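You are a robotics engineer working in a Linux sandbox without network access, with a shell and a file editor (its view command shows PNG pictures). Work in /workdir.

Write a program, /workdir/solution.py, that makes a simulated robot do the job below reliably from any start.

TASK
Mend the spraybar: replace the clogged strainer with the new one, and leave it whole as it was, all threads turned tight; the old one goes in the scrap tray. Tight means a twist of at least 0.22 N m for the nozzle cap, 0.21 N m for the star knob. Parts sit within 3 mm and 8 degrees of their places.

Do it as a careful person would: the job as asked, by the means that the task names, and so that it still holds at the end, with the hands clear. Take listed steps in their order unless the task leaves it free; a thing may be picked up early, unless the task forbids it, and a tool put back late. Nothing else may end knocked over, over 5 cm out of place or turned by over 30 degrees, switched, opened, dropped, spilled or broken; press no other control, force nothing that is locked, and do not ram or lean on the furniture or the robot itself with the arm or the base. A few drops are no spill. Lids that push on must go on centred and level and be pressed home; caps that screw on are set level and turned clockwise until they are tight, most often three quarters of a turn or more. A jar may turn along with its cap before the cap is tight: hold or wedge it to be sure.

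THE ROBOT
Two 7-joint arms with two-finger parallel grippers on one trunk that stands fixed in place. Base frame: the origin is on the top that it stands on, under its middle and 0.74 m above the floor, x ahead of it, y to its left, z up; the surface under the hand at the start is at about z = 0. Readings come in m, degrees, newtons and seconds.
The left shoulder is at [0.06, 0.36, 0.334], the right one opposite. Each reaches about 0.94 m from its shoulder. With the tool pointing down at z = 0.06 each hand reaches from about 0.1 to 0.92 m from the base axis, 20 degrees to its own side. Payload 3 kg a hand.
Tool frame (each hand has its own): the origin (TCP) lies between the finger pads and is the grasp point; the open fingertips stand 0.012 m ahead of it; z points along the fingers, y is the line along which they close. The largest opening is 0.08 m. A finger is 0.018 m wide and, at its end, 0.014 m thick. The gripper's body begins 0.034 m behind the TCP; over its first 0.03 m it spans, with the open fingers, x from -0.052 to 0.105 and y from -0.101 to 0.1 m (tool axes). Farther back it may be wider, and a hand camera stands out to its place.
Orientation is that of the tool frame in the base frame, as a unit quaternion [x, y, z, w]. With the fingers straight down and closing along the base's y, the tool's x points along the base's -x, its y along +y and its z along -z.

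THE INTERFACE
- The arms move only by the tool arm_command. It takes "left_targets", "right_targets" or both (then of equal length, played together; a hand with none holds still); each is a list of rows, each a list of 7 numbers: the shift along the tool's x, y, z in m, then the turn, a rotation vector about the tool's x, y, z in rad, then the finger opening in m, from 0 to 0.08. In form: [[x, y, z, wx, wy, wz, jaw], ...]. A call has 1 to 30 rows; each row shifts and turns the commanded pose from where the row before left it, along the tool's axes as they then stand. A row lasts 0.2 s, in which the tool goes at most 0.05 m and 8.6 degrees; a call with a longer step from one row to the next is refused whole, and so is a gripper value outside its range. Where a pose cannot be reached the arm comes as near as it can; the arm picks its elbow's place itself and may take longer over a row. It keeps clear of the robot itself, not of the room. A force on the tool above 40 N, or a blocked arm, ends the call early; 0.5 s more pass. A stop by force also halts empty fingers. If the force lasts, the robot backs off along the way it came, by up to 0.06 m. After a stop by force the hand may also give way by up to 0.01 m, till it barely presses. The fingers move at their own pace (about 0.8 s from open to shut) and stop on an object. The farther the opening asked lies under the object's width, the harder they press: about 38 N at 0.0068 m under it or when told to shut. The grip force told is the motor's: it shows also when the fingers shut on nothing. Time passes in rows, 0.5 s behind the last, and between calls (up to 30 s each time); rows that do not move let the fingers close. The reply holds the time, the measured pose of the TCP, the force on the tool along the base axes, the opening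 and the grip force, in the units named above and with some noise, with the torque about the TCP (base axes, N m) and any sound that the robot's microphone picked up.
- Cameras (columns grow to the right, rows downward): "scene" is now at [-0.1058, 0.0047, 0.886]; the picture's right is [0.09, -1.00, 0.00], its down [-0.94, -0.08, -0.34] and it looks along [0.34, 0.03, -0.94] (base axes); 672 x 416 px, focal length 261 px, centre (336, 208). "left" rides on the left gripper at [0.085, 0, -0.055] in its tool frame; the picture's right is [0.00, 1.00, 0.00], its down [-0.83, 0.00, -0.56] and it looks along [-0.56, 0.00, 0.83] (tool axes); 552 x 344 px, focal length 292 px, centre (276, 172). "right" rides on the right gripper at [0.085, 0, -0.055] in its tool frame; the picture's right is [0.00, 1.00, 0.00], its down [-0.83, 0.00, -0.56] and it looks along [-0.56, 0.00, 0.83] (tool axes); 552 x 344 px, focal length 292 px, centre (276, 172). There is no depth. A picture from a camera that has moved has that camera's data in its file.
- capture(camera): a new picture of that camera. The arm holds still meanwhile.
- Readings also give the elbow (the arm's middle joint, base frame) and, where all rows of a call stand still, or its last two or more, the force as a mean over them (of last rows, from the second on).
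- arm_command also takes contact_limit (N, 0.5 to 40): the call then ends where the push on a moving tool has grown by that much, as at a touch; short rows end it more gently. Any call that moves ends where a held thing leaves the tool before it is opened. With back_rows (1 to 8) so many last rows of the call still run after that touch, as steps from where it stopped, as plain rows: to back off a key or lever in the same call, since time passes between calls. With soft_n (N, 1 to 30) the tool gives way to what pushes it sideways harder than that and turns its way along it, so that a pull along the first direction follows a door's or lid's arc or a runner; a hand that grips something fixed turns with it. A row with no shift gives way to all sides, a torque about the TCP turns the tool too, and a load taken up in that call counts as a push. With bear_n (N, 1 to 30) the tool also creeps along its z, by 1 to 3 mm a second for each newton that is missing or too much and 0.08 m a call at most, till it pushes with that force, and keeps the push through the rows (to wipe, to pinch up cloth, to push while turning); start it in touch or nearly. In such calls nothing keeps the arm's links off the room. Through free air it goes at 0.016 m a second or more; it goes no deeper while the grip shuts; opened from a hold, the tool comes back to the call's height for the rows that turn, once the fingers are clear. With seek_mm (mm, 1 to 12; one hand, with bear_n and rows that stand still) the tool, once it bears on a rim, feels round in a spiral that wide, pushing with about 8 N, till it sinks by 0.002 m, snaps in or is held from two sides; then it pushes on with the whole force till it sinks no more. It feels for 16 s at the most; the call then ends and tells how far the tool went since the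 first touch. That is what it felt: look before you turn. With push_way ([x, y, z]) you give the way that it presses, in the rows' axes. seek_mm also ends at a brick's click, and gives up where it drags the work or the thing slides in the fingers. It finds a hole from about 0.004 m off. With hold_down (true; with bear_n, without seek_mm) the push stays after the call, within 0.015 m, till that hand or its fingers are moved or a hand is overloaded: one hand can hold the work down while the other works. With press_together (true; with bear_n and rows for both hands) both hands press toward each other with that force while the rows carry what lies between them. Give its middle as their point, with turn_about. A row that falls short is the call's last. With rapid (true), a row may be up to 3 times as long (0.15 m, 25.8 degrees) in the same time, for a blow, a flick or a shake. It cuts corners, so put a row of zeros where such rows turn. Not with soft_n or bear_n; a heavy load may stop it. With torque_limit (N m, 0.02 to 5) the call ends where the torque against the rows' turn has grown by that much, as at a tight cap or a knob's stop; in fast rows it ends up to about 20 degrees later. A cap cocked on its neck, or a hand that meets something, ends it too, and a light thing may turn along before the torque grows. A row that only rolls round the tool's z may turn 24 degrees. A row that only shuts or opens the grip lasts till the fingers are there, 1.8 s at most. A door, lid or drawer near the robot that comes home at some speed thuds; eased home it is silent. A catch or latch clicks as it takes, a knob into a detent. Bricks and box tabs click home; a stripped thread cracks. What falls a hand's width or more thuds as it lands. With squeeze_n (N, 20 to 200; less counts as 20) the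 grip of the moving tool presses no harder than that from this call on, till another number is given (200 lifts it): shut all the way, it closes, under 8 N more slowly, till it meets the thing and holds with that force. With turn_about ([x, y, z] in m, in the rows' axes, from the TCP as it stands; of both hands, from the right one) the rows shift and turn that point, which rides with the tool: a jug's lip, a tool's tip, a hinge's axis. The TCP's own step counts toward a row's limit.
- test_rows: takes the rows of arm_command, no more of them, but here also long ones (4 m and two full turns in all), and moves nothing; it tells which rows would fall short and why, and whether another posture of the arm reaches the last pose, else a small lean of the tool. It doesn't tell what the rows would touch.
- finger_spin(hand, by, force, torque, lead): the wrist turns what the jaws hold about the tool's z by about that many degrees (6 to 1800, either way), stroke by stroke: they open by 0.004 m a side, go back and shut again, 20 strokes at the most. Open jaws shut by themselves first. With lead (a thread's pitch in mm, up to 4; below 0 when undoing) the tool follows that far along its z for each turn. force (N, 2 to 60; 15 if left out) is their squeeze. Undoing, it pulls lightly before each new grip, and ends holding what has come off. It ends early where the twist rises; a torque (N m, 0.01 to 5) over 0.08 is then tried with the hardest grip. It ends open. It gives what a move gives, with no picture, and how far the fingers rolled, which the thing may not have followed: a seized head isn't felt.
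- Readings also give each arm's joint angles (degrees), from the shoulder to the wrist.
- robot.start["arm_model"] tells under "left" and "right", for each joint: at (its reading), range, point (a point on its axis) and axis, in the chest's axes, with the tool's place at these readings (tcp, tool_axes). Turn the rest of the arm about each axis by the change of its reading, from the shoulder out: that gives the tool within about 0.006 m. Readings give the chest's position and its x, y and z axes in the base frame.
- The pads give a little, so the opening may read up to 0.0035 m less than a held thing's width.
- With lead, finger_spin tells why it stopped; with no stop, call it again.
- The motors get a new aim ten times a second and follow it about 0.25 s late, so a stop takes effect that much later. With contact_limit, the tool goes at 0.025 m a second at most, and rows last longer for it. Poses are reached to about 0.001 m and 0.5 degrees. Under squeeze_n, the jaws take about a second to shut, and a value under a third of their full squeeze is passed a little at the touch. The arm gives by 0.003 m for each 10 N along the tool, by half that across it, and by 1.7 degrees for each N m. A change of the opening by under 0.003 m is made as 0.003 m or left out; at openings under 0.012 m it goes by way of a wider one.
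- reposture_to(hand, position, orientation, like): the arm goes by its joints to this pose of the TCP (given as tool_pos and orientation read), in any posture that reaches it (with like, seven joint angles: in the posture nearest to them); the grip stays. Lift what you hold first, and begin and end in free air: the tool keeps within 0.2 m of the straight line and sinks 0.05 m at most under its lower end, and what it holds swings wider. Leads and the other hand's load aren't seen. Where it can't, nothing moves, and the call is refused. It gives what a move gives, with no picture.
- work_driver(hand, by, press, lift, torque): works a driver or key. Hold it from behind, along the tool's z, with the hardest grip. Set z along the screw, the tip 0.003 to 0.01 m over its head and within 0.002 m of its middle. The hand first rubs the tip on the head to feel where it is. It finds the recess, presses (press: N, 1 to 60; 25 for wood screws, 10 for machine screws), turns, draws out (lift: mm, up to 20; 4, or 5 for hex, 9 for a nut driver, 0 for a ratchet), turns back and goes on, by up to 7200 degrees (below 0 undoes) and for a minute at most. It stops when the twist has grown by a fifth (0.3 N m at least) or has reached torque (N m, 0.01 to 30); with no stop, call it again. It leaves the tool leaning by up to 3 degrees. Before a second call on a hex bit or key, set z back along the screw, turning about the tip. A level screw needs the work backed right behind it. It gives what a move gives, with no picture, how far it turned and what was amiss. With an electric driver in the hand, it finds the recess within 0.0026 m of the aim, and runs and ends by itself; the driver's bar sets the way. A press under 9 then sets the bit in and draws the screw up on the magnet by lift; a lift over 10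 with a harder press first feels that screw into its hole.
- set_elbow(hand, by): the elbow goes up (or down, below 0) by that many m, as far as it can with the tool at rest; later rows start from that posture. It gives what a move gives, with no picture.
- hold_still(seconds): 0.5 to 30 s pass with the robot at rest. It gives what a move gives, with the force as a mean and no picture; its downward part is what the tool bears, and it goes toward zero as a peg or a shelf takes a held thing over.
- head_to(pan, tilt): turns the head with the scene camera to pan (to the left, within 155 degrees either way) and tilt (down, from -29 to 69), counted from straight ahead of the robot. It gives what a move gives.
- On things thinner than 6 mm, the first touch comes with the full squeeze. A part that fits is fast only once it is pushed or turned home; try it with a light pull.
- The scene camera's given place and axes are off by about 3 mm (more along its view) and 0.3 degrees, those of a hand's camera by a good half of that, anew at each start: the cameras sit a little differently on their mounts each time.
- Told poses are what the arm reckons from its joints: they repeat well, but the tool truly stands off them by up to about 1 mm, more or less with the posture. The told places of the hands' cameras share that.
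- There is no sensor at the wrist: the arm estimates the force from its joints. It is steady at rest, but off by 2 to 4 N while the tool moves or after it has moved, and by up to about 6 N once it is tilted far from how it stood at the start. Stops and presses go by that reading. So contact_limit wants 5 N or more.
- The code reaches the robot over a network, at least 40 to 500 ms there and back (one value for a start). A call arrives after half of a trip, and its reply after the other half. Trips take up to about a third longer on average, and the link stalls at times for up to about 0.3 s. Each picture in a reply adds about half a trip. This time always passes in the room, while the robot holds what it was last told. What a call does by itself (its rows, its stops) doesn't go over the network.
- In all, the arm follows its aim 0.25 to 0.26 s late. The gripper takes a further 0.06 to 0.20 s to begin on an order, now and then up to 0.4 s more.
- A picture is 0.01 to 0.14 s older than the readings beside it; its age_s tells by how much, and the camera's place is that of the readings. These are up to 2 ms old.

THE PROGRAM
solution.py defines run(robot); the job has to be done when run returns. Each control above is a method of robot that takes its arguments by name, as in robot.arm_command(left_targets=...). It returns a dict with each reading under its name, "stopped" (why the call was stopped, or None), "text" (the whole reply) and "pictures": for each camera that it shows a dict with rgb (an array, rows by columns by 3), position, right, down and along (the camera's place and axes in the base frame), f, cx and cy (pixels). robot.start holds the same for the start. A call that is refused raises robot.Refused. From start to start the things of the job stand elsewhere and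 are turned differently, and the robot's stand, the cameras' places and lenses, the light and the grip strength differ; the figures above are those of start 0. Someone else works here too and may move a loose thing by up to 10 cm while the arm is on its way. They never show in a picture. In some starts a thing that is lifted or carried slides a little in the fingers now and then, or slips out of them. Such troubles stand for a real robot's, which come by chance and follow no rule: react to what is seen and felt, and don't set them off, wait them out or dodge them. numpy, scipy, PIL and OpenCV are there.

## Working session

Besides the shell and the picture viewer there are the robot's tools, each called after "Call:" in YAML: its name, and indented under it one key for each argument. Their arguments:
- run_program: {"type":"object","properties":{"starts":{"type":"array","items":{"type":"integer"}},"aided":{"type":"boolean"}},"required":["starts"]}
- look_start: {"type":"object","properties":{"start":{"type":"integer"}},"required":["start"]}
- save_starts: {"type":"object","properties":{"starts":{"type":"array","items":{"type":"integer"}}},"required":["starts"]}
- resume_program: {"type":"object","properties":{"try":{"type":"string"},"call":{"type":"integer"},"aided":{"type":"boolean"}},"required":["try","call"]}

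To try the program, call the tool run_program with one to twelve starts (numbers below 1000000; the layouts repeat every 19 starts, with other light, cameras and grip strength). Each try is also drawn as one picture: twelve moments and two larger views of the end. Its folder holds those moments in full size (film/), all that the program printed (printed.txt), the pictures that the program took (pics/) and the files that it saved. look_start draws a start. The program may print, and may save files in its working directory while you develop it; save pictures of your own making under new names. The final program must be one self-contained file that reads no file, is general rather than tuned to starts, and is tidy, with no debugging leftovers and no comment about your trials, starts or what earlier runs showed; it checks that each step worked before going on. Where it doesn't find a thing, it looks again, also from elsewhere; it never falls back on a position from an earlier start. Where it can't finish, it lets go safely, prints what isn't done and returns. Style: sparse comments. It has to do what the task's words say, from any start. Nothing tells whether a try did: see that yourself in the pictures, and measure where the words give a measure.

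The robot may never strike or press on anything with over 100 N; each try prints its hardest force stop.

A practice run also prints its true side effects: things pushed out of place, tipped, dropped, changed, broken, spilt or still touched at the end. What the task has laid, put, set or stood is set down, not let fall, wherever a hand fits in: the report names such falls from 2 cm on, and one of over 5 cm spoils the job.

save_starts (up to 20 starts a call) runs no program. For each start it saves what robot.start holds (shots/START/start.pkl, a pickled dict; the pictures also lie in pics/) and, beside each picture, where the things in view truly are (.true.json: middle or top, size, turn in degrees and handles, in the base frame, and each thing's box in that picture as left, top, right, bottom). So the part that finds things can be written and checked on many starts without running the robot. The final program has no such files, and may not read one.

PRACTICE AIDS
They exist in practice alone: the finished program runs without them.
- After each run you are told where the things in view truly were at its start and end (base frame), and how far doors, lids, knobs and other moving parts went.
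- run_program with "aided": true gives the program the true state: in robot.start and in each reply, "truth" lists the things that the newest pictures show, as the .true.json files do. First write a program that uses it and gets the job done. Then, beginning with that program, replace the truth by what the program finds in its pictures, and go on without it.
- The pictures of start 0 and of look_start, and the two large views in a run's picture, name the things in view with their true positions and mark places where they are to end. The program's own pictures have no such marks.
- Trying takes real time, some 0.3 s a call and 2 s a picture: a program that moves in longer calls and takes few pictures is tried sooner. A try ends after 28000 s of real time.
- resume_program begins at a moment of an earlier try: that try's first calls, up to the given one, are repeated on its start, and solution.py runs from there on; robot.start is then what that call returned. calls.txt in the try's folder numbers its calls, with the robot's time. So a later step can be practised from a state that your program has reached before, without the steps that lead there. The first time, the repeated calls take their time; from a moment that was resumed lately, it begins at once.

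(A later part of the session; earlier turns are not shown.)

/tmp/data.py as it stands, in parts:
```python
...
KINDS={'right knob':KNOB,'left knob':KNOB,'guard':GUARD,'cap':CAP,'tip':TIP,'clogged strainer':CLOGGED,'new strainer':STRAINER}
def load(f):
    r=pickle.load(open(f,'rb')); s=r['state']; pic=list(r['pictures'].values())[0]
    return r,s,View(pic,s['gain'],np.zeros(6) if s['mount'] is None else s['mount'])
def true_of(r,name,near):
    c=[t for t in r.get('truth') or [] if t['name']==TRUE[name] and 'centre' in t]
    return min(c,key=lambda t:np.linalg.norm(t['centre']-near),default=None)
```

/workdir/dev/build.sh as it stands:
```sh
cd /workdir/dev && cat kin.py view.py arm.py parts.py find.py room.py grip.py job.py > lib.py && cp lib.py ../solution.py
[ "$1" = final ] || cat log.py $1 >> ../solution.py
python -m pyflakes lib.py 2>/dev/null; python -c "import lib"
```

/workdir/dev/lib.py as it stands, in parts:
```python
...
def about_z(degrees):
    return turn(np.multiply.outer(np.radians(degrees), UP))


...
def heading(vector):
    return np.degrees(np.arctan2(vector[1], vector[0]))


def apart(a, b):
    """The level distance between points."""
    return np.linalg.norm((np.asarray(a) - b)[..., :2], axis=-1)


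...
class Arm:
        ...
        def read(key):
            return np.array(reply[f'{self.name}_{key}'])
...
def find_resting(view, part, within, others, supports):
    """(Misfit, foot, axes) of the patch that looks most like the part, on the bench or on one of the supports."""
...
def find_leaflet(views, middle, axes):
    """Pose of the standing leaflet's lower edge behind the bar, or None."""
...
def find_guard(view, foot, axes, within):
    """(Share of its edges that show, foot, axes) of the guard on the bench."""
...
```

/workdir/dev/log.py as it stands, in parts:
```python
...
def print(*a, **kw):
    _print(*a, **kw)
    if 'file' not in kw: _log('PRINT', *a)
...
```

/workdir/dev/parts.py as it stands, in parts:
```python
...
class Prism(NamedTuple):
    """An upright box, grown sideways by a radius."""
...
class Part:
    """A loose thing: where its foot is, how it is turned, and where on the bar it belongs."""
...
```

```bash
cd /workdir && cat dev/find.py dev/room.py dev/grip.py dev/log.py
```

```text
DIRECTIONS = circle(1.0)[:, :2]
BLEED = -0.2


def fit_outline(view, patch, part, pose_of, start, spread):
    """Fits the pose's parameters so that the part's outline matches the patch; gives them and the misfit."""
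    reach = patch @ DIRECTIONS.T
    usable = view.inside(patch[reach.argmax(0)])
    if usable.sum() < 12:
        return np.array(start), np.inf

    def misses(x):
        foot, axes = pose_of(x)
        model = (view.project(foot + part.outline @ axes.T) @ DIRECTIONS.T).max(0)
        return np.r_[(model + BLEED - reach.max(0))[usable], (x - start) / spread]

    fit = least_squares(misses, start, loss='soft_l1', f_scale=0.7, x_scale=spread, max_nfev=30)
    size = np.ptp(reach, axis=0).mean()
    return fit.x, np.abs(fit.fun[:-len(start)]).mean() / (0.6 + 0.02 * size)


def resting_fits(view, patch, part, place, level):
    """(Misfit, foot, axes) for each way that the part may rest on that level near the place."""
    centre = part.outline[:, 2].mean()
    for slope in part.kind.slopes:
        lean = about_y(90 - slope)
        z = level + part.rise(lean)

        def pose_of(x):
            axes = about_z(x[2]) @ lean
            return np.array([x[0], x[1], z]) - axes[:, 2] * [1, 1, 0] * centre, axes
        for start in (0, 60, 120) if part.kind.length else (0,) if abs(slope) == 90 else range(0, 360, 60):
            x, misfit = fit_outline(view, patch, part, pose_of, [*place[:2], start], [0.1, 0.1, 400.0])
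            yield misfit + 0.1 * (slope != 90), *pose_of(x)


def find_resting(view, part, within, others, supports):
    """(Misfit, foot, axes) of the patch that looks most like the part, on the bench or on one of the supports."""
    kind, fits = part.kind, []
    taken = [(view.project(point), view.f * radius / np.linalg.norm(point - view.at)) for point, radius in others]
    span = np.linalg.norm(np.ptp(part.outline, axis=0))
    for patch in view.blobs(view.mask(kind.colour)):
        centre = (patch.min(0) + patch.max(0)) / 2
        if any(np.linalg.norm(centre - pixel) < radius for pixel, radius in taken):
            continue
        for support in (None, *supports):
            level = support.top if support else 0.0
            place = view.on_level(centre, level + part.outline[:, 2].mean())
            size = np.linalg.norm(np.ptp(patch, axis=0)) * ((place - view.at) @ view.axes[:, 2]) / view.f
            near = part.foot is None or apart(place, part.foot) < within
            if near and 0.5 < size / span < 1.6 and not (support and distance(place * [1, 1, 0], [support]) > 0):
                fits += resting_fits(view, patch, part, place, level)
    fits = sorted((fit for fit in fits if fit[0] < 1.6), key=lambda fit: fit[0])[:8]
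    if kind.rims:
        fits = [(misfit + 0.6 - 1.2 * refine(view, kind, foot, axes, np.eye(3), [0.001, 0.001, 0.001, 0], 2)[0], foot, axes)
                for misfit, foot, axes in fits]
    return min(fits, key=lambda fit: fit[0], default=(np.inf, None, None))


def patch_at(view, part, foot, axes, margin):
    """The largest patch of the part's colour within the margin round where it should show."""
    pixels = view.project(foot + part.outline @ axes.T)
    grow = view.f * margin / ((foot - view.at) @ view.axes[:, 2])
    window = np.zeros(view.hue.shape, np.uint8)
    corners = (pixels[:, None] + grow * DIRECTIONS).reshape(-1, 2).clip(-2000, 2000)
    cv2.fillConvexPoly(window, cv2.convexHull(corners.astype(np.int32)), 1)
    return max(view.blobs(view.mask(part.kind.colour) & (window > 0)), key=len, default=None)


def find_level(view, part, foot, margin=0.008):
    """The foot of an upright part near the given one and at its height, and the misfit."""
    patch = patch_at(view, part, foot, np.eye(3), margin)
    if patch is None:
        return foot, np.inf
    x, misfit = fit_outline(view, patch, part, lambda x: (foot + [*x, 0], np.eye(3)), [0.0, 0.0], [0.1, 0.1])
    return foot + [*x, 0], misfit


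def find_bar(view):
    """(Count of brass spots that fit, middle, heading) for the row of knobs and tips."""
    spots = [view.on_level(p.mean(0), 0.104) for p in view.blobs(view.mask('gold'), 8) if len(p) < 70]
    marks = np.sort(np.r_[STUDS, NOZZLES])
    best = 0, None, None
    for a, b in permutations(spots, 2):
        along = unit(b - a)
        for first, second in combinations(marks, 2):
            if along[1] > 0 and second - first > 0.2 and abs(apart(a, b) - second + first) < 0.012:
                middle = (a + b) / 2 - along * (first + second) / 2
                miss = apart((middle + np.outer(marks, along))[:, None], np.array(spots)).min(1)
                count = np.maximum(0, 1 - (miss / 0.012) ** 2).sum()
                if count > best[0]:
                    best = count, middle * [1, 1, 0], heading(along)
    return best


def edge_match(view, feet, axes, edges, gap, signed=True, lowest_row=np.inf):
    """For each pose, the summed step across the edges (point, tangent) that are in view, and their count.

    Signed, it is the step in whiteness toward the edges' left; else any step in colour."""
    pixels, ahead = (view.project(feet[:, None] + e @ axes.transpose(0, 2, 1)) for e in (edges[0], edges[0] + 0.001 * edges[1]))
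    left = (ahead - pixels)[..., ::-1] * [1, -1]
    left *= gap / (np.linalg.norm(left, axis=-1, keepdims=True) + 1e-9)
    a, b = (view.lookup(view.white if signed else view.rgb, pixels + way * left) for way in (1, -1))
    if signed:
        step = (a - b) / (a + b + 0.05) / 0.1
    else:
        step = np.linalg.norm(a - b, axis=-1) / (np.linalg.norm(a + b, axis=-1) + 0.1) / 0.12
    seen = view.inside(pixels, gap) & ((pixels[..., 1] < lowest_row) | (np.abs(pixels[..., 0] - view.centre[0]) < 70))
    return (np.tanh(step) * seen).sum(1), seen.sum(1)


def climb(score, start, steps, reach, rounds):
    """Searches a grid of parameters for the best score, then ever finer ones round the best."""
    best, steps = np.array(start, float), np.array(steps, float)
    for level in range(rounds):
        grid = best + lattice(*[np.arange(-n, n + 1) for n in (np.minimum(reach, 2) if level else reach)]) * steps / 2 ** level
        scores = np.concatenate([score(chunk, level) for chunk in np.array_split(grid, len(grid) // 1500 + 1)])
        best = grid[scores.argmax()]
    return best, scores.max()


def line_edge(a, b, count):
    return np.linspace(a, b, count), np.tile(unit(np.subtract(b, a)), (count, 1))


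def ring_edge(radius, z, x=0.0, count=24):
    """Runs anticlockwise, or clockwise if the radius is below zero."""
    return circle(abs(radius), z, count) + (x, 0, 0), np.cross(UP, circle(np.sign(radius), 0, count))


def joined(edges):
    return tuple(np.vstack(column) for column in zip(*edges))


LEAFLET_SLOPE = np.array([0.0, -0.134, 0.265])
LEAFLET_EDGES = joined([line_edge((0.205, 0, 0), (-0.205, 0, 0), 24),
                        line_edge((-0.21, 0, 0), 0.45 * LEAFLET_SLOPE + (-0.21, 0, 0), 9),
                        line_edge(0.45 * LEAFLET_SLOPE + (0.21, 0, 0), (0.21, 0, 0), 9)])
GUARD_EDGES = joined(
    [line_edge((0.2 * s, 0.025 * s, GUARD.height), (-0.2 * s, 0.025 * s, GUARD.height), 60) for s in (-1, 1)]
    + [line_edge((0.206 * s, -0.02 * s, GUARD.height), (0.206 * s, 0.02 * s, GUARD.height), 10) for s in (-1, 1)]
    + [ring_edge(-r, GUARD.height, x) for xs, r in ((NOZZLES, 0.009), (STUDS, 0.0065)) for x in xs])


def rims_in_sight(view, kind, foot, axes):
    if kind is GUARD:
        return GUARD_EDGES
    points, tangents = joined([ring_edge(r, z) for z, r in kind.rims])
    sight = (view.at - foot) @ axes - points
    seen = ((points * sight)[:, :2].sum(1) > 0) | ((points[:, 2] > 0.8 * kind.height) == (sight[:, 2] > 0))
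    return points[seen], tangents[seen]


def refine(view, kind, foot, axes, frame, leeway, rounds=3):
    """(Share of its edges that show, foot, axes) for a thing near the given pose.

    It may be off by the leeway: along the frame's three axes, and in degrees about the frame's y."""
    edges, middle = rims_in_sight(view, kind, foot, axes), foot + axes[:, 2] * kind.height / 2
    steps = np.array([0.0008, 0.0008, 0.0008, 1.0 if kind is GUARD else 3.0])

    def poses(x):
        swing = turn(np.radians(x[:, 3:]) * frame[:, 1])
        return middle + swing @ (foot - middle) + x[:, :3] @ frame.T, swing @ axes

    def score(x, level):
        total, count = edge_match(view, *poses(x), edges, 1.2 if level else 1.8, signed=False)
        return total / (count + 3) - 0.06 * ((x / (np.array(leeway) + 1e-9)) ** 2).sum(1)
    x, match = climb(score, np.zeros(4), steps, np.ceil(leeway / steps), rounds)
    return match, *(v[0] for v in poses(x[None]))


def flat_poses(x):
    return x * [1, 1, 0], about_z(x[:, 2])


def find_leaflet(views, middle, axes):
    """Pose of the standing leaflet's lower edge behind the bar, or None."""
    def score(x, level):
        return sum(edge_match(view, *flat_poses(x), LEAFLET_EDGES, max(1.5, 6 / 2 ** level), lowest_row=240)[0]
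                   for view in views)
    start = middle - 0.2 * axes[:, 1]
    x, match = climb(score, [*start[:2], heading(axes[:, 0])], [0.016, 0.016, 4.0], (11, 16, 9), 4)
    return (x * [1, 1, 0], about_z(x[2])) if match > 20 else None


def find_guard(view, foot, axes, within):
    """(Share of its edges that show, foot, axes) of the guard on the bench."""
    scale = np.linalg.norm(foot - view.at) / view.f
    step = max(within / 14, 1.5 * scale)

    def score(x, level):
        total, count = edge_match(view, *flat_poses(x), GUARD_EDGES, max(1.5, 0.8 * step / scale / 2 ** level), lowest_row=240)
        return total / (count + 20)
    reach = int(within / step) + 1
    x, match = climb(score, [*foot[:2], heading(axes[:, 0])], [step, step, np.degrees(step / 0.15)], (reach,) * 3, 5)
    return match, x * [1, 1, 0], about_z(x[2])


# Points on the gripper's body, its connector, the camera with its strut, and the wrist, in the tool's frame.
ACROSS, BACK = np.linspace(-0.102, 0.102, 22), [-0.049, -0.065, -0.08, -0.095]
HAND = np.vstack([lattice(np.linspace(-0.016, 0.016, 4), ACROSS, [-0.034]),
                  lattice([-0.0235, 0.0235], ACROSS, BACK),
                  lattice([-0.01, 0.01], ACROSS[[0, -1]], BACK),
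                  lattice([-0.033, -0.044, -0.054], np.linspace(-0.02, 0.02, 5), BACK),
                  lattice([-0.03, 0.03, 0.04, 0.049], [0.0], [-0.041]),
                  lattice([0.082, 0.093, 0.105], [-0.012, 0, 0.012], [-0.049]),
                  lattice(np.linspace(0.035, 0.112, 7), np.linspace(-0.02, 0.02, 4), [-0.066, -0.09]),
                  lattice([-0.025, 0.025], [-0.09], [-0.11, -0.15]),
                  *(circle(0.048, z, 12) for z in (-0.1, -0.13, -0.16, -0.2))])
DETOURS = np.array([[0.1, 0, 0], [0, -0.1, 0], [0, 0.1, 0], [-0.1, 0, 0], [0.1, -0.15, 0], [0.1, 0.15, 0], [0.22, 0, 0]])


def fingers(opening):
    """Points on the fingers, for one opening or for many."""
    one = np.vstack([lattice([-0.009, 0, 0.009], [0.0, 0.014], [0.012, 0.0, -0.012]),
                     lattice([-0.0105, 0.0105], [0.026], [-0.028])])
    one = one + np.multiply.outer(opening, [[0.0, 0.5, 0.0]])
    return np.concatenate([one, one * [1, -1, 1]], -2)


def near(points, prisms, within):
    """For each prism: the points that come that near its footprint, and their level distances from it."""
    x, y, z = np.float32(points.T).copy()
    for prism in prisms:
        axes = prism.axes[:2, :2]
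        extent = np.abs(axes) @ prism.half + prism.radius + within
        which = np.flatnonzero(z < prism.top + within)
        for values, middle, half in zip((y, x), prism.middle[1::-1], extent[::-1]):
            which = which[np.abs(values[which] - middle) < half]
        out = np.maximum(np.abs((points[which, :2] - prism.middle[:2]) @ axes) - prism.half, 0)
        yield prism, which, np.maximum(np.hypot(*out.T) - prism.radius, 0)


def distance(points, prisms, beyond=0.1):
    """From each point to the nearest prism, up to `beyond`."""
    flat = points.reshape(-1, 3)
    nearest = np.full(len(flat), beyond)
    for prism, which, gap in near(flat, prisms, beyond):
        z = flat[which, 2]
        nearest[which] = np.minimum(nearest[which], np.hypot(gap, z - z.clip(prism.bottom, prism.top)))
    return nearest.reshape(points.shape[:-1])


def clearance(p, R, points, prisms):
    """Of points in the tool's frame, at each pose."""
    points = np.broadcast_to(points, (len(p), *points.shape[-2:]))
    chunks = np.array_split(np.arange(len(p)), len(p) // 1000 + 1)
    return np.concatenate([distance(p[k, None] + points[k] @ R[k].transpose(0, 2, 1), prisms, 0.025).min(1) for k in chunks])


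class Room:
    """Everything that the arms have to keep clear of."""

    def __init__(self, arms):
        self.things = {'mast': [Prism(np.zeros(3), 0.14, half=(0.058, 0.048)), Prism(np.zeros(3), 1.0, radius=0.033)]}
        self.shoulders = {}
        for arm in arms:
            hub, parked = arm.chain.shoulder, about_z(-arm.chain.side * PARKED_JOINTS[0])
            self.things[arm.name] = [Prism(hub, 0.16, radius=0.101), Prism(hub, 0.4, radius=0.073)]
            self.shoulders[arm] = Prism(hub, 0.41, parked, (0, 0.075), 0.072, bottom=0.255)
        self.parts = []

    def add_bar(self, origin, axes, opened=None):
        """The bar's frame has x along it, toward the left, and y toward the robot."""
        def prism(x, y, top, half=(0, 0), radius=0.0, bottom=0.0):
            return Prism(origin + axes @ [x, y, 0], top, axes, half, radius, bottom)
        self.things['bar'] = [prism(-0.015, 0, 0.049, (0.228, 0.0127))] + [each for x in STUDS for each in (
            prism(x, 0, 0.05, (0.0125, 0.0345)), prism(x, 0, 0.056, (0, 0.024), 0.007), prism(x, 0, 0.106, radius=0.0065))]
        self.things['necks'] = [prism(x, 0, 0.075, radius=0.0145) for x in NOZZLES]
        self.things['nozzles'] = [prism(x, 0, top, radius=radius) for x in NOZZLES if x != opened
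                                  for top, radius in ((0.09, 0.017), (0.102, 0.007))]
        # Behind the bar: stock at the back of the bench, the wall, and the shelf with its brackets.
        self.things['back'] = [prism(0, -1 - front, top, (2, 1), bottom=bottom) for front, bottom, top in (
            (0.36, 0.0, 0.21), (0.52, 0.0, 2.0), (0.32, 0.66, 2.0), (0.42, 0.57, 2.0))]

    def add_leaflet(self, foot, axes):
        steps = np.linspace(0, 1, 12, endpoint=False)
        self.things['leaflet'] = [Prism(foot + axes[:, 1] * (s * LEAFLET_SLOPE[1] - 0.2) / 2, (s + steps[1]) * LEAFLET_SLOPE[2],
                                        axes, (0.213, (0.2 + s * LEAFLET_SLOPE[1]) / 2)) for s in steps]

    def prisms(self, arm=None, without=()):
        prisms = [prism for name, group in self.things.items() if name not in without for prism in group]
        prisms += [prism for other, prism in self.shoulders.items() if other is not arm]
        return prisms + [part.prism() for part in self.parts if part.foot is not None and part not in without]

    def strain(self, arm, p, R, q=None, margin=5.0):
        """A cost for the arm's posture at each pose, infinite where the arm can't go."""
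        chain = arm.chain
        q, good = chain.inverse(p, R, q, margin)
        joints = chain.forward(q)[2]
        share = np.linspace(0, 1, 8)[:, None, None]
        links = np.concatenate([joints[:, 3] + share * (joints[:, 5] - joints[:, 3]), joints[None, :, 6]])
        good &= distance(links, self.prisms(arm, [arm.name]), 0.07).min(0) > 0.062
        good &= links[..., 2].min(0) > 0.08
        slack = np.minimum(q - chain.low, chain.high - q)
        cost = np.maximum(0, 18 - slack).sum(1) / 26 + (np.abs(q[:, 4]) + np.abs(q[:, 2])) / 200
        return np.where(good, cost, np.inf)

    @staticmethod
    def overpass(p, R, points, prisms, floor):
        """Heights for a track of poses that pass over everything, no higher than need be; or None."""
        ends = clearance(p[[0, -1]], R[[0, -1]], points, prisms) - 0.0005
        need = np.minimum(ends[0] + 0.15 * apart(p, p[0]), ends[1] + 0.15 * apart(p, p[-1])).clip(0.001, 0.016)
        placed = p[:, None] * [1, 1, 0] + points @ R.transpose(0, 2, 1)
        flat = placed.reshape(-1, 3)
        z = floor - placed[..., 2].min(1)
        if floor > 0.03:
            z = np.maximum(z, p[[0, -1], 2].min())
        for prism, which, gap in near(flat, [prism for prism in prisms if not prism.bottom], 0.016):
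            which = which[gap < need[which // len(points)]]
            np.maximum.at(z, which // len(points), prism.top + need[which // len(points)] - flat[which, 2])
        z[[0, -1]] = p[[0, -1], 2]
        z = maximum_filter1d(z, 3)
        steps = np.arange(len(z))
        z = (z - 0.025 * np.abs(steps[:, None] - steps)).max(1)
        overhangs = [prism for prism in prisms if prism.bottom]
        clear = distance(placed + z[:, None, None] * UP, overhangs, 0.02).min(1) >= need
        return z if z.max() < 0.37 and clear.all() else None

    def ways(self, arm, p1, R1, points, prisms, floor):
        """Ways to the pose, direct or by a place where there is room to turn; the low and short ones first."""
        q1, p0 = arm.chain.inverse(p1, R1)[0][0], arm.told[0]
        low = max(p0[2], p1[2], 0.16) + 0.02
        detours = [*((p0 + p1) / 2 + DETOURS), *(p0 + DETOURS[:4]), *(p1 + DETOURS[:4])]
        for vias, ceiling in (([None], low), ([None, *detours], np.inf)):
            tracks = []
            for via in vias:
                p, R, seeds = arm.sweep(p1, R1, q1, via)
                z = self.overpass(p, R, points, prisms, floor)
                if z is not None and z.max() < ceiling:
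                    tracks.append((z.max() + len(z) / 2000, np.c_[p[:, :2], z], R, seeds))
            for _, p, R, seeds in sorted(tracks, key=lambda track: track[0]):
                if np.isfinite(self.strain(arm, p, R, seeds, margin=1.0)[1:]).all():
                    yield [*zip(p, R), (p1, R1)]


YAWS = np.arange(0.0, 360.0, 15.0)
PAD = lattice([-0.009, 0.009], [-0.5, 0.5], [-0.009, 0.012])


class Hold(NamedTuple):
    """A part's foot and axes in the tool's frame."""
    foot: np.ndarray
    axes: np.ndarray

    @property
    def lean(self):
        return np.degrees(np.arccos(np.clip(-self.axes[2, 2], -1, 1)))


def clamped(part, foot, axes, p, R):
    """The hold once the jaws have centred the part and squared it to their faces."""
    foot, axes = R.T @ (foot - p), R.T @ axes
    along = axes[:, 0 if part.kind.length else 2]
    endwise = abs(along[1]) > 0.7
    height = part.kind.height / 2 if endwise else np.mean(part.kind.band)
    square = turn(np.cross(along, unit(along * ([0, 1, 0] if endwise else [1, 0, 1])))) @ axes
    return Hold((foot + height * axes[:, 2]) * [1, 0, 1] - height * square[:, 2], square)


def grips(part, tight):
    """Poses of the tool for gripping the part, the opening to come with, and a cost for each.

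    The tight ones, for cramped places, are also skewed, off centre, shallow or from end to end."""
    kind, axis = part.kind, part.axes[:, 2]
    base = heading(part.axes[:, 0] if part.standing else axis)
    tilts = (0, -8, 8, -15, 15) if part.mounted else (0, -8, 8, -15, 15, -21, 25, -27, 35, 45)
    if kind.length:
        options = lattice([0, 180], [0], [0], np.arange(-0.15, 0.16, 0.03) if tight else [0], [0.008])
    elif tight:
        options = lattice(np.arange(0, 360, 5), (*tilts, -35, 53, 60), (0, -12, 12, -24, 24), (0, -0.006, 0.006), (0.005, 0.009))
    else:
        options = lattice(YAWS if part.standing else [0, 180], tilts, [0], [0], [0.008 if part.standing else 0.004])
    yaw, tilt, roll, offset, depth = options.T
    R = facing(base + yaw, tilt) @ about_x(roll)
    skew = np.abs(R[:, :, 1] @ axis)
    endwise = (skew > 0.93) & (roll == 0)
    width = np.where(endwise, kind.height, kind.width)
    p = part.foot + np.where(endwise, kind.height / 2, kind.grip - 0.008)[:, None] * axis
    p = p - R[:, :, 2] * depth[:, None] - R[:, :, 0] * offset[:, None]

    pads = PAD * np.stack([np.ones(len(p)), width, np.ones(len(p))], 1)[:, None] @ R.transpose(0, 2, 1)
    if axis[2] > -0.9:
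        p += np.outer(np.maximum(0, kind.lowest - ((p - part.foot)[:, None] + pads).dot(axis).min(1)) * ~endwise, axis)
    jaw = width + (0.007 if tight else 0.012) + 0.016 * np.where(endwise, np.sqrt(1 - skew.clip(0, 1) ** 2), skew)
    floor = part.foot[2] - part.rise(part.axes) + 0.002
    p[:, 2] = np.maximum(p[:, 2], floor - (fingers(jaw) @ R[:, 2, :, None]).min((1, 2)))

    cost = 1.6 * np.abs(np.sin(np.radians(tilt))) + np.abs(roll) / 12 + 4 * np.where(endwise, 1, skew)
    if kind.length:
        return p, R, jaw, cost + 30 * np.abs(offset)
    bite = np.where(endwise, 1.0, bitten(part, p, R))
    good = (endwise | (skew < 0.43)) & (bite > 0.3)
    return p[good], R[good], jaw[good], (cost + 3 * (1 - bite) + 100 * np.abs(offset))[good]


def bitten(part, p, R):
    """The share of the part's band that the worse placed of the two pads covers."""
    axis = part.axes[:, 2]
    across = R[:, :, 1] - np.outer(R[:, :, 1] @ axis, axis)
    band = part.foot + np.outer(np.linspace(*part.kind.band, 12), axis)
    shares = []
    for side in (-0.5, 0.5):
        x, _, z = ((band + (side * part.kind.width * across - p)[:, None]) @ R).transpose(2, 0, 1)
        shares.append(((np.abs(x) < 0.0075) & (np.abs(z - 0.001) < 0.0107)).mean(1))
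    return np.minimum(*shares)


def best_rest(part, hold, level):
    """(Cost, tilt of the tool) for putting a part so held down on that level, as nearly upright as the hand allows."""
    tilts = np.arange(-45, 65, 0.25)
    R = facing(0, tilts)
    axes = R @ hold.axes
    slope = np.degrees(np.arcsin(axes[:, 2, 2].clip(-1, 1)))
    miss = np.abs(slope[:, None] - part.kind.slopes)
    cost = np.where(miss < 13, miss / 5 + (90 - np.array(part.kind.slopes)) / 12, np.inf).min(1) + np.abs(tilts) / 50
    z = level + part.rise(axes) - R[:, 2] @ hold.foot
    cost[(z + (R[:, 2] @ HAND.T).min(1) < 0.005) | (z + (R[:, 2] @ fingers(0.0).T).min(1) < level)] = np.inf
    return cost.min(), tilts[cost.argmin()]


import pickle, sys, time, traceback, os, re
np.set_printoptions(precision=4, suppress=True, linewidth=250)
_LOG = open('log.txt', 'w')
_print = print
def print(*a, **kw):
    _print(*a, **kw)
    if 'file' not in kw: _log('PRINT', *a)
_S = dict(job=None, calls=0, drop=None, keep=True)
_TRUE = {'right knob': 'star knob', 'left knob': 'star knob', 'guard': 'nozzle guard', 'cap': 'nozzle cap', 'tip': 'brass tip',
         'clogged strainer': 'clogged strainer', 'new strainer': 'new strainer', 'tray': 'scrap tray', 'block': 'strainer block'}
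def _log(*a):
    print('[%d %4.0f]' % (_S['calls'], max(arm.reply['t'] for arm in _S['job'].arms)), *a, file=_LOG, flush=True)
def _truth(part, middle):
    c = [t for t in _S.get('truth') or [] if t['name'] == _TRUE[part.name] and 'centre' in t]
    return min(c, key=lambda t: np.linalg.norm(t['centre'] - middle), default=None)
def _cmp(part, foot, axes):
    m = foot + axes[:, 2] * part.kind.height / 2; t = _truth(part, m)
    lean = '%.0f' % np.degrees(np.arccos(np.clip(axes[2, 2], -1, 1)))
    return 'lean ' + lean if t is None else 'err %s lean %s/%s' % (((t['centre'] - m) * 1e3).round(1), lean, t['tilt'])
class _Robot:
    def __init__(self, robot): self._r = robot; self.start = robot.start; self.Refused = robot.Refused
    def __getattr__(self, name):
        def call(**kw):
            job = _S['job']
            if name == 'arm_command' and _S['drop'] is not None and job.held and sys._getframe(2).f_code.co_name == 'go':
                key = job.arm.name + '_targets'; rows = kw[key]
                if len(rows) > 5:
                    k = max(2, int(_S['drop'] * len(rows))); _S['drop'] = None
                    self._r.arm_command(**{key: rows[:k] + [[0.0] * 6 + [job.arm.opening + 0.01]] * 2}); _S['calls'] += 1
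                    r = self._r.arm_command(**{key: [[0.0] * 7]}); _S['calls'] += 1
                    _log('DROPPED', job.held.name, np.array(r[job.arm.name + '_tool_pos']))
                    return dict(r, stopped='dropped')
            r = getattr(self._r, name)(**kw); _S['calls'] += 1
            if name == 'capture':
                arm = job.arms[kw['camera'] == 'left']; _S['truth'] = r.get('truth')
                why = sys._getframe(2).f_code.co_name
                r['state'] = dict(p=arm.p, R=arm.R, opening=arm.opening, gain=arm.gain, mount=arm.mount, held=job.held and job.held.name, hold=job.hold and tuple(job.hold),
                                  parts={q.name: (q.foot, q.axes, q.mounted, q.seat) for q in job.room.parts}, bar=(job.bar, job.bar_axes))
                pickle.dump(r, open('s%03d_%s.pkl' % (_S['calls'], why), 'wb'))
            elif name == 'test_rows':
                if 'fall short' in r['text']: _log('   ? test', r['text'][r['text'].find('('):][:110])
            else:
                odd = [l[:90] for l in r['text'].split('\n') if not l.startswith(('t:', 'left_', 'right_', 'chest', 'head pan', 'left joints', 'right joints', 'stops so far', 'hardest press', 'strokes'))]
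                if name == 'finger_spin': _log('   spin', kw['by'], 'z %.4f -> %.4f' % (job.arm.p[2], r[kw['hand'] + '_tool_pos'][2]), odd)
                elif odd and not (sys._getframe(3).f_code.co_name == 'lower' and 'as much as was asked' in odd[0] and len(odd) == 1):
                    _log('   !', sys._getframe(2).f_code.co_name, sys._getframe(3).f_code.co_name, odd)
            return r
        return call
def _wrap(name, after):
    inner = getattr(Job, name)
    def outer(self, *a, **kw):
        out = inner(self, *a, **kw); after(self, out, *a, **kw); return out
    outer.__name__ = name
    setattr(Job, name, outer)
def _pose(arm): return '%s %s yaw %.0f tilt %.0f roll %.0f' % (arm.name[0], arm.p.round(3), heading([arm.R[1, 1], -arm.R[0, 1]]), np.degrees(np.arcsin(arm.R[2, 0])), np.degrees(np.arcsin(arm.R[2, 1])))
_wrap('spot', lambda s, out, part, views, within=0: (out or part not in (s.tray, s.block)) and _log('spot', part.name, out, *((part.foot.round(3), _cmp(part, part.foot, part.axes) if len(views) == 1 else '') if out else ())))
_wrap('spot_on_seat', lambda s, out, part, view: _log('on seat', part.name, out, *(('dz %.1f' % ((part.foot[2] - part.seat[2]) * 1e3), _cmp(part, part.foot, part.axes)) if out else ())))
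_wrap('look_at_hold', lambda s, out, *a: _log('hold', s.held.name, _pose(s.arm), 'op %.4f dz %.1f' % (s.arm.opening, (s.hold.foot[2] - s.held.kind.grip) * 1e3), _cmp(s.held, *s.held_pose())))
_wrap('calibrate', lambda s, out, knob: _log('calibrated', s.arm.name, s.arm.mount is not None and (s.arm.mount[:3] * 1e3).round(1), knob.seat))
_wrap('hover', lambda s, out, part, *a: _log('hover', part.name, out and (_pose(s.arm), 'jaw %.3f' % out[2], 'TIGHT' * out[3], 'relay' * (not out[4]))))
_wrap('lower', lambda s, out, part, *a: abs(out) > 0.002 and _log('lowered', part.name, 'short by %.1f' % (out * 1e3)))
_wrap('seat', lambda s, out, part: out or _log('SEAT FAILED', part.name))
_wrap('tighten', lambda s, out, part: _log('tight', part.name, out))
def _state(job):
    P = lambda x: None if x is None else tuple(x)
    return dict(parts=[{k: (v.name if k == 'finder' and v else v) for k, v in q.__dict__.items() if k in ('foot', 'axes', 'mounted', 'seat', 'finder')} for q in job.room.parts],
                things={k: [tuple(p) for p in v] for k, v in job.room.things.items()}, bar=job.bar, bar_axes=job.bar_axes, bare=job.bare, arm=job.arm and job.arm.name,
                arms=[(a.gain, a.mount, a.jaw) for a in job.arms], calls=_S['calls'])
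def _restore(job, st):
    arm = {a.name: a for a in job.arms}
    for q, d in zip(job.room.parts, st['parts']): q.__dict__.update(d); q.finder = arm.get(d['finder'])
    job.room.things = {k: [Prism(*p) for p in v] for k, v in st['things'].items()}
    job.bar, job.bar_axes, job.bare, job.arm = st['bar'], st['bar_axes'], st['bare'], arm[st['arm']]
    for a, (a.gain, a.mount, a.jaw) in zip(job.arms, st['arms']): pass
    _S['calls'] = st['calls']
_steps = Job.steps
def _dev_steps(job):
    steps, first = _steps(job), 0
    if RESUME:
        _restore(job, pickle.load(open('/workdir/runs/%s/step%d.st' % RESUME, 'rb'))); first = RESUME[1]
    def do(k, name, f):
        pickle.dump(_state(job), open('step%d.st' % k, 'wb')); _log('== STEP', k, name)
        if DROP and job.rng.random() < DROP.get(k, 0): _S['drop'] = job.rng.uniform(0.15, 0.95)
        f(); _S['drop'] = None
    return PLAN(job, [(name, partial(do, k, name, f)) for k, (name, f) in enumerate(steps)][first:])
Job.steps = _dev_steps
RESUME, DROP, PLAN = None, None, lambda job, steps: steps
_run = run
def run(robot):
    init = Job.__init__
    def keep(self, r):
        _S['job'] = self; init(self, r); self.rng = np.random.default_rng(int(abs(np.sum(r.start['pictures']['scene']['position'])) * 1e6) if 'scene' in r.start['pictures'] else 0)
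    Job.__init__ = keep
    t = time.process_time()
    try: _run(_Robot(robot))
    except Exception as e: traceback.print_exc(file=_LOG); print('CRASH', repr(e))
    _log('cpu %.0f s' % (time.process_time() - t))
```

```bash
cd /workdir && sed -n 268,345p dev/job.py
```

```text
                    known[key] = self.placings(arm, part, hold, *self.goals(part, goal))[2].min()
            total[k] = cost[k] + known.get(key, np.inf)
        return total + 1.5 * (goal == 'seat' and arm is not part.finder)

    def hover(self, part, goal, failed):
        """Goes over the part; gives the pose and opening for a grip, whether it is tight, and whether it will do for the goal."""
        for tight, least in ((False, 0.004), (True, 0.001)):
            p, R, jaw, cost = grips(part, tight)
            cost = cost + sum(2.0 * (swing(R, bad) < 10) for bad in failed)
            prisms = self.room.prisms(without=[part])
            if not part.mounted:
                cost += tightness(clearance(p, R, fingers(jaw), prisms), least)
            fits = np.flatnonzero(np.isfinite(cost))
            if len(fits) > 600:
                fits = fits[np.argsort(cost[fits] + tightness(clearance(p[fits], R[fits], HAND, prisms), least))[:1500]]
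            p, R, jaw, cost = p[fits], R[fits], jaw[fits], cost[fits]
            if len(fits):
                costs = {arm: cost + self.rate(arm, p, R, HAND, [part], least) for arm in self.arms}
                for aim in dict.fromkeys([None if tight and goal == 'seat' else goal, None]):
                    options = {arm: self.onward(arm, part, p, R, cost, aim) for arm, cost in costs.items()}
                    k = self.go_best(p, R, options, HOVER, jaw + 0.018 * (not tight))
                    if k is not None:
                        return p[k], R[k], jaw[k], tight, aim == goal
        return None

    def take(self, part, goal):
        """Grips a part and lifts it clear; tells whether this grip will do for the goal."""
        if part.mounted and part.kind.thread:
            self.unscrew(part)
            return goal is None
        failed, searched = [], False
        for _ in range(9):
            if part.foot is None:
                self.search(part)
            grip = self.hover(part, goal, failed)
            if grip is None:
                self.make_room(part)
                continue
            (p, R, jaw, tight, direct), arm, foot, axes = grip, self.arm, part.foot, part.axes
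            if not part.mounted:
                if not (self.spot(part, [arm.look()], 0.012 if part.kind is GUARD else 0.15) or searched):
                    self.search(part)
                    searched = True
                    continue
                if np.linalg.norm(part.foot - foot) > 0.004 or swing(part.axes, axes) > 9:
                    continue
                change = about_z(heading((part.axes @ axes.T)[:, 0]))
                p, R = part.foot + change @ (p - foot), change @ R
            arm.move(p + HOVER / 2 * UP, R, jaw=jaw)
            if arm.move(p, step=0.004, contact_limit=12):
                arm.settle(p, R)
                arm.move(p, jaw=0.0, squeeze_n=40 if part.kind is GUARD else 25)
                if arm.opening > 0.75 * part.kind.width:
                    self.grasped(part, clamped(part, part.foot, part.axes, arm.p, arm.R))
                    if tight or not part.standing:
                        self.look_at_hold((0.003, 0.0015, 0.005, 12))
                    return direct
                arm.move(p, jaw=jaw)
            arm.move(p + HOVER * UP, step=0.01)
            failed.append(R)
            searched = False
        raise Trouble(f'could not grip the {part.name}')

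    def make_room(self, part):
        """Moves the nearest of the other parts that have been put down out of the way."""
        others = [other for other in (*self.knobs, self.guard, self.cap, self.tip, self.new)
                  if other is not part and other.foot is not None and not other.mounted]
        gaps = [distance(part.middle * [1, 1, 0], [other.prism()]) for other in others]
        if min(gaps, default=1) > 0.08:
            raise Trouble(f'no hand fits at the {part.name}')
        self.bring(others[np.argmin(gaps)], None, wanted=part)

    def grasped(self, part, hold):
        self.held, self.hold = part, hold
        rise = part.kind.seat + part.kind.entry - self.held_pose()[0][2] if part.mounted else 0.006
        part.mounted = False
        self.arm.shift((max(rise, 0.0) + 0.008) * UP, step=0.008)
        self.feel_hold()
```

```bash
cd /workdir && export OMP_NUM_THREADS=1 && sh dev/build.sh && wc -l solution.py && ls runs | tail -5 && cat /tmp/m.py /tmp/z.py /tmp/data.py
```

```text
1587 solution.py
022_start0
022_start18
022_start4
022_start7
023_start4
import sys,pickle,glob,numpy as np,cv2
from PIL import Image
# usage: m.py out cols scale pkl...
out,cols,scale=sys.argv[1],int(sys.argv[2]),float(sys.argv[3])
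ims=[]
for f in sys.argv[4:]:
    r=pickle.load(open(f,'rb')); pic=list(r['pictures'].values())[0]
    im=np.ascontiguousarray(pic['rgb']); im=cv2.resize(im,None,fx=scale,fy=scale,interpolation=cv2.INTER_AREA if scale<1 else cv2.INTER_CUBIC)
    cv2.putText(im,f.split('/')[-1][:-4],(3,14),0,.45,(255,0,255),1); ims.append(im)
while len(ims)%cols: ims.append(ims[0]*0)
Image.fromarray(np.vstack([np.hstack(ims[i:i+cols]) for i in range(0,len(ims),cols)])).save(out)
import sys,pickle,numpy as np,cv2
from PIL import Image
ims=[]
for f in sys.argv[2:]:
    r=pickle.load(open(f,'rb')); pic=list(r['pictures'].values())[0]
    x0,y0,x1,y1=eval(sys.argv[1])
    im=cv2.resize(np.ascontiguousarray(pic['rgb'][y0:y1,x0:x1]),None,fx=3,fy=3,interpolation=cv2.INTER_CUBIC)
    cv2.putText(im,f.split('/')[-1][:-4],(3,14),0,.45,(255,0,255),1); ims.append(im)
while len(ims)%4: ims.append(ims[0]*0)
Image.fromarray(np.vstack([np.hstack(ims[i:i+4]) for i in range(0,len(ims),4)])).save('/tmp/a.png')
import sys,glob,pickle; sys.path.insert(0,'/workdir/dev')
from lib import *
np.set_printoptions(precision=2,suppress=True,linewidth=200)
TRUE={'right knob': 'star knob', 'left knob': 'star knob', 'guard': 'nozzle guard', 'cap': 'nozzle cap', 'tip': 'brass tip','clogged strainer': 'clogged strainer', 'new strainer': 'new strainer'}
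KINDS={'right knob':KNOB,'left knob':KNOB,'guard':GUARD,'cap':CAP,'tip':TIP,'clogged strainer':CLOGGED,'new strainer':STRAINER}
def load(f):
    r=pickle.load(open(f,'rb')); s=r['state']; pic=list(r['pictures'].values())[0]
    return r,s,View(pic,s['gain'],np.zeros(6) if s['mount'] is None else s['mount'])
def true_of(r,name,near):
    c=[t for t in r.get('truth') or [] if t['name']==TRUE[name] and 'centre' in t]
    return min(c,key=lambda t:np.linalg.norm(t['centre']-near),default=None)
```

```bash
cd /workdir && ls runs/022_start7 | head -120 | tr '\n' ' '; echo; ls runs/022_start0 | head -80 | tr '\n' ' '; python - <<'E'
import pickle,glob
f=sorted(glob.glob('/workdir/runs/022_start7/s*.pkl'))[0]
r=pickle.load(open(f,'rb')); print(r.keys()); print(r['state'].keys()); print([ (t['name'],t.get('centre'),t.get('turn')) for t in r['truth']])
E
```

```text
calls.txt film film.png log.txt pics printed.txt s006_survey.pkl s008_survey.pkl s013_survey.pkl s015_survey.pkl s021_calibrate.pkl s024_calibrate.pkl s027_calibrate.pkl s030_calibrate.pkl s039_look_at_hold.pkl s051_look_at_hold.pkl s055_set_down.pkl s065_calibrate.pkl s068_calibrate.pkl s071_calibrate.pkl s074_calibrate.pkl s083_look_at_hold.pkl s096_look_at_hold.pkl s100_set_down.pkl s110_look_at_hold.pkl s122_look_at_hold.pkl s126_set_down.pkl s129_view_of.pkl s134_unscrew.pkl s141_look_at_hold.pkl s153_look_at_hold.pkl s157_set_down.pkl s165_look_at_hold.pkl s177_look_at_hold.pkl s181_set_down.pkl s191_look_at_hold.pkl s195_look_at_hold.pkl s199_set_down.pkl s202_take.pkl s210_look_at_hold.pkl s214_look_at_hold.pkl s222_fit.pkl s226_take.pkl s234_look_at_hold.pkl s238_look_at_hold.pkl s246_fit.pkl s249_take.pkl s257_look_at_hold.pkl s261_look_at_hold.pkl s269_tighten.pkl s272_take.pkl s280_look_at_hold.pkl s284_look_at_hold.pkl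 s292_fit.pkl s295_take.pkl s303_look_at_hold.pkl s307_look_at_hold.pkl s317_tighten.pkl s325_take.pkl s333_look_at_hold.pkl s337_look_at_hold.pkl s347_tighten.pkl solution.py 
calls.txt film film.png log.txt pics printed.txt s006_survey.pkl s008_survey.pkl s013_survey.pkl s015_survey.pkl s021_calibrate.pkl s024_calibrate.pkl s027_calibrate.pkl s031_calibrate.pkl s039_look_at_hold.pkl s054_look_at_hold.pkl s058_set_down.pkl s068_calibrate.pkl s071_calibrate.pkl s074_calibrate.pkl s077_calibrate.pkl s086_look_at_hold.pkl s099_look_at_hold.pkl s103_set_down.pkl s113_look_at_hold.pkl s126_look_at_hold.pkl s130_set_down.pkl s133_view_of.pkl s138_unscrew.pkl s145_look_at_hold.pkl solution.py dict_keys(['stopped', 'text', 'taken', 'truth', 'pictures', 'state'])
dict_keys(['p', 'R', 'opening', 'gain', 'mount', 'held', 'hold', 'parts'])
[('brass tip', [0.26, 0.235, 0.09], None), ('new strainer', [0.333, 0.275, 0.017], None), ('brass tip', [0.26, 0.145, 0.09], None), ('brass tip', [0.26, 0.055, 0.09], None), ('brass tip', [0.26, -0.035, 0.09], None), ('nozzle guard', [0.26, 0.1, 0.089], None), ('nozzle cap', [0.26, 0.235, 0.075], None), ('nozzle cap', [0.26, 0.145, 0.075], None), ('nozzle cap', [0.26, 0.055, 0.075], None), ('nozzle cap', [0.26, -0.035, 0.075], None), ('star knob', [0.26, 0.288, 0.105], None), ('star knob', [0.26, -0.088, 0.105], None), ('scrap tray', None, None), ('scrap tray', [0.26, -0.235, 0.014], None)]
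```

```bash
cd /workdir && export OMP_NUM_THREADS=1 && cat > /tmp/t1.py <<'E'
exec(open('/tmp/data.py').read())
import time
for run in ['022_start7','022_start0','022_start4','022_start18']:
    fs=sorted(glob.glob(f'/workdir/runs/{run}/s*_survey.pkl'))
    L=[load(f) for f in fs]; views=[l[2] for l in L]
    c,m,y=max(map(find_bar,views),key=lambda f:f[0])
    t=time.time(); lf=find_leaflet(views,m,about_z(y))
    print(run,'bar',round(c,1),m,round(y,1),'leaflet',lf and (lf[0],round(heading(lf[1][:,0]),1)), 'rel', lf and (lf[0]-m)@about_z(y), round(time.time()-t,1))
    for f in sorted(glob.glob(f'/workdir/runs/{run}/s*.pkl')):
        r,s,v=load(f)
        why=f.split('_',2)[-1]
        if 'take' in f or 'set_down' in f:
            for name,(foot,axes,*rest) in s['parts'].items():
                if foot is None or name not in KINDS: continue
                if apart(foot,s['p'])<0.02 and foot[2]<0.04:
                    if name=='guard':
                        mt,ft,ax=find_guard(v,foot+[0.002,0.003,0],axes,0.012); tr=true_of(r,name,ft)
                        print('  ',f[-20:],name,round(mt,2),(np.array(tr['centre'])-ft)*1e3)
                    else:
                        P=Part(name,KINDS[name]); P.foot,P.axes=foot,axes
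                        sup=[Prism(np.array(s['parts']['tray'][0]),0.004,s['parts']['tray'][1],(0.065,0.055))] if s['parts']['tray'][0] is not None else []
                        t=time.time(); mf,ft,ax=find_resting(v,P,0.1,[],sup)
                        if ft is None: print('  ',f[-20:],name,'NONE'); continue
                        mid=ft+ax[:,2]*P.kind.height/2; tr=true_of(r,name,mid)
                        print('  ',f[-20:],name,round(mf,2),(np.array(tr['centre'])-mid)*1e3 if tr else None,round(np.degrees(np.arccos(ax[2,2].clip(-1,1)))),tr and tr['tilt'],round(time.time()-t,1))
E
python /tmp/t1.py
```

```text
022_start7 bar 5.4 [0.26 0.1  0.  ] 89.7 leaflet (array([0.49, 0.19, 0.  ]), np.float64(78.2)) rel [ 0.09 -0.23  0.  ] 0.4
   t7/s055_set_down.pkl right knob -0.16 [-1.3  -0.03  0.  ] 0 0 0.0
   t7/s100_set_down.pkl left knob -0.18 [-0.34 -0.5   0.  ] 0 0 0.0
   t7/s126_set_down.pkl guard 0.8 [0.57 1.12 7.  ]
   t7/s157_set_down.pkl cap -0.11 [-0.53  1.15  0.  ] 0 0 0.1
   t7/s181_set_down.pkl tip 0.0 [-0.65  0.73  0.  ] 0 0 0.1
   t7/s199_set_down.pkl clogged strainer -0.09 [-2.28 -2.    4.  ] 0 0 0.1
   start7/s202_take.pkl new strainer 0.06 [-1.64  0.04  0.  ] 0 0 0.1
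   start7/s226_take.pkl tip -0.17 [-0.47  0.89  0.  ] 0 0 0.2
   start7/s249_take.pkl cap -0.13 [-0.77  0.67  0.  ] 0 0 0.1
   start7/s272_take.pkl guard 0.81 [0.41 0.91 7.  ]
   start7/s295_take.pkl left knob -0.11 [-0.71 -0.37  0.  ] 0 0 0.0
   start7/s325_take.pkl right knob -0.09 [-0.3  -0.32  0.  ] 0 0 0.0
022_start0 bar 5.0 [ 0.21 -0.    0.  ] 90.1 leaflet (array([ 0.36, -0.01,  0.  ]), np.float64(101.6)) rel [-0.   -0.15  0.  ] 0.3
   t0/s058_set_down.pkl right knob -0.1 [-0.95 -0.41  0.  ] 0 0 0.0
   t0/s103_set_down.pkl left knob -0.18 [ 0.29 -0.23  0.  ] 0 0 0.0
   t0/s130_set_down.pkl guard 0.81 [0.43 1.07 7.  ]
022_start4 bar 5.1 [0.31 0.1  0.  ] 90.1 leaflet (array([0.55, 0.1 , 0.  ]), np.float64(111.1)) rel [-0.01 -0.24  0.  ] 0.3
   t4/s056_set_down.pkl right knob -0.21 [ 0.52 -0.67  0.  ] 0 0 0.0
   t4/s102_set_down.pkl left knob 0.05 [-1.36  0.57  0.  ] 0 0 0.0
   t4/s128_set_down.pkl guard 0.81 [-0.77  2.38  7.  ]
   t4/s160_set_down.pkl cap 0.09 [-1.11  0.06  0.  ] 0 0 0.1
   t4/s186_set_down.pkl tip -0.06 [-0.46  0.05  0.  ] 0 0 0.2
   t4/s204_set_down.pkl clogged strainer -0.11 [-2.92 -0.6   4.  ] 0 0 0.1
   start4/s207_take.pkl new strainer 0.19 [-0.14  0.67  0.  ] 0 0 0.1
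   start4/s230_take.pkl tip 0.04 [-0.7  -0.11  0.  ] 0 0 0.1
022_start18 bar 5.6 [0.26 0.2  0.  ] 89.7 leaflet (array([0.37, 0.26, 0.  ]), np.float64(102.2)) rel [ 0.06 -0.11  0.  ] 0.3
   18/s055_set_down.pkl right knob 0.08 [-0.85 -0.04  0.  ] 0 0 0.0
   18/s103_set_down.pkl left knob 0.01 [-0.71  0.17  0.  ] 0 0 0.0
   18/s130_set_down.pkl guard 0.81 [0.37 1.68 7.  ]
   18/s163_set_down.pkl cap -0.04 [-0.09  0.4   0.  ] 0 0 0.1
   18/s189_set_down.pkl tip 0.05 [-0.03 -0.18  0.  ] 0 0 0.1
   18/s207_set_down.pkl clogged strainer -0.05 [-1.12 -3.98  4.  ] 0 0 0.1
   tart18/s215_take.pkl new strainer 0.04 [ 0.05 -0.96  0.  ] 0 0 0.1
   tart18/s240_take.pkl tip -0.1 [ 0.11 -0.04  0.  ] 0 0 0.1
   tart18/s264_take.pkl cap 0.03 [-0.14  0.52  0.  ] 0 0 0.1
   tart18/s289_take.pkl guard 0.81 [0.48 1.73 7.  ]
```

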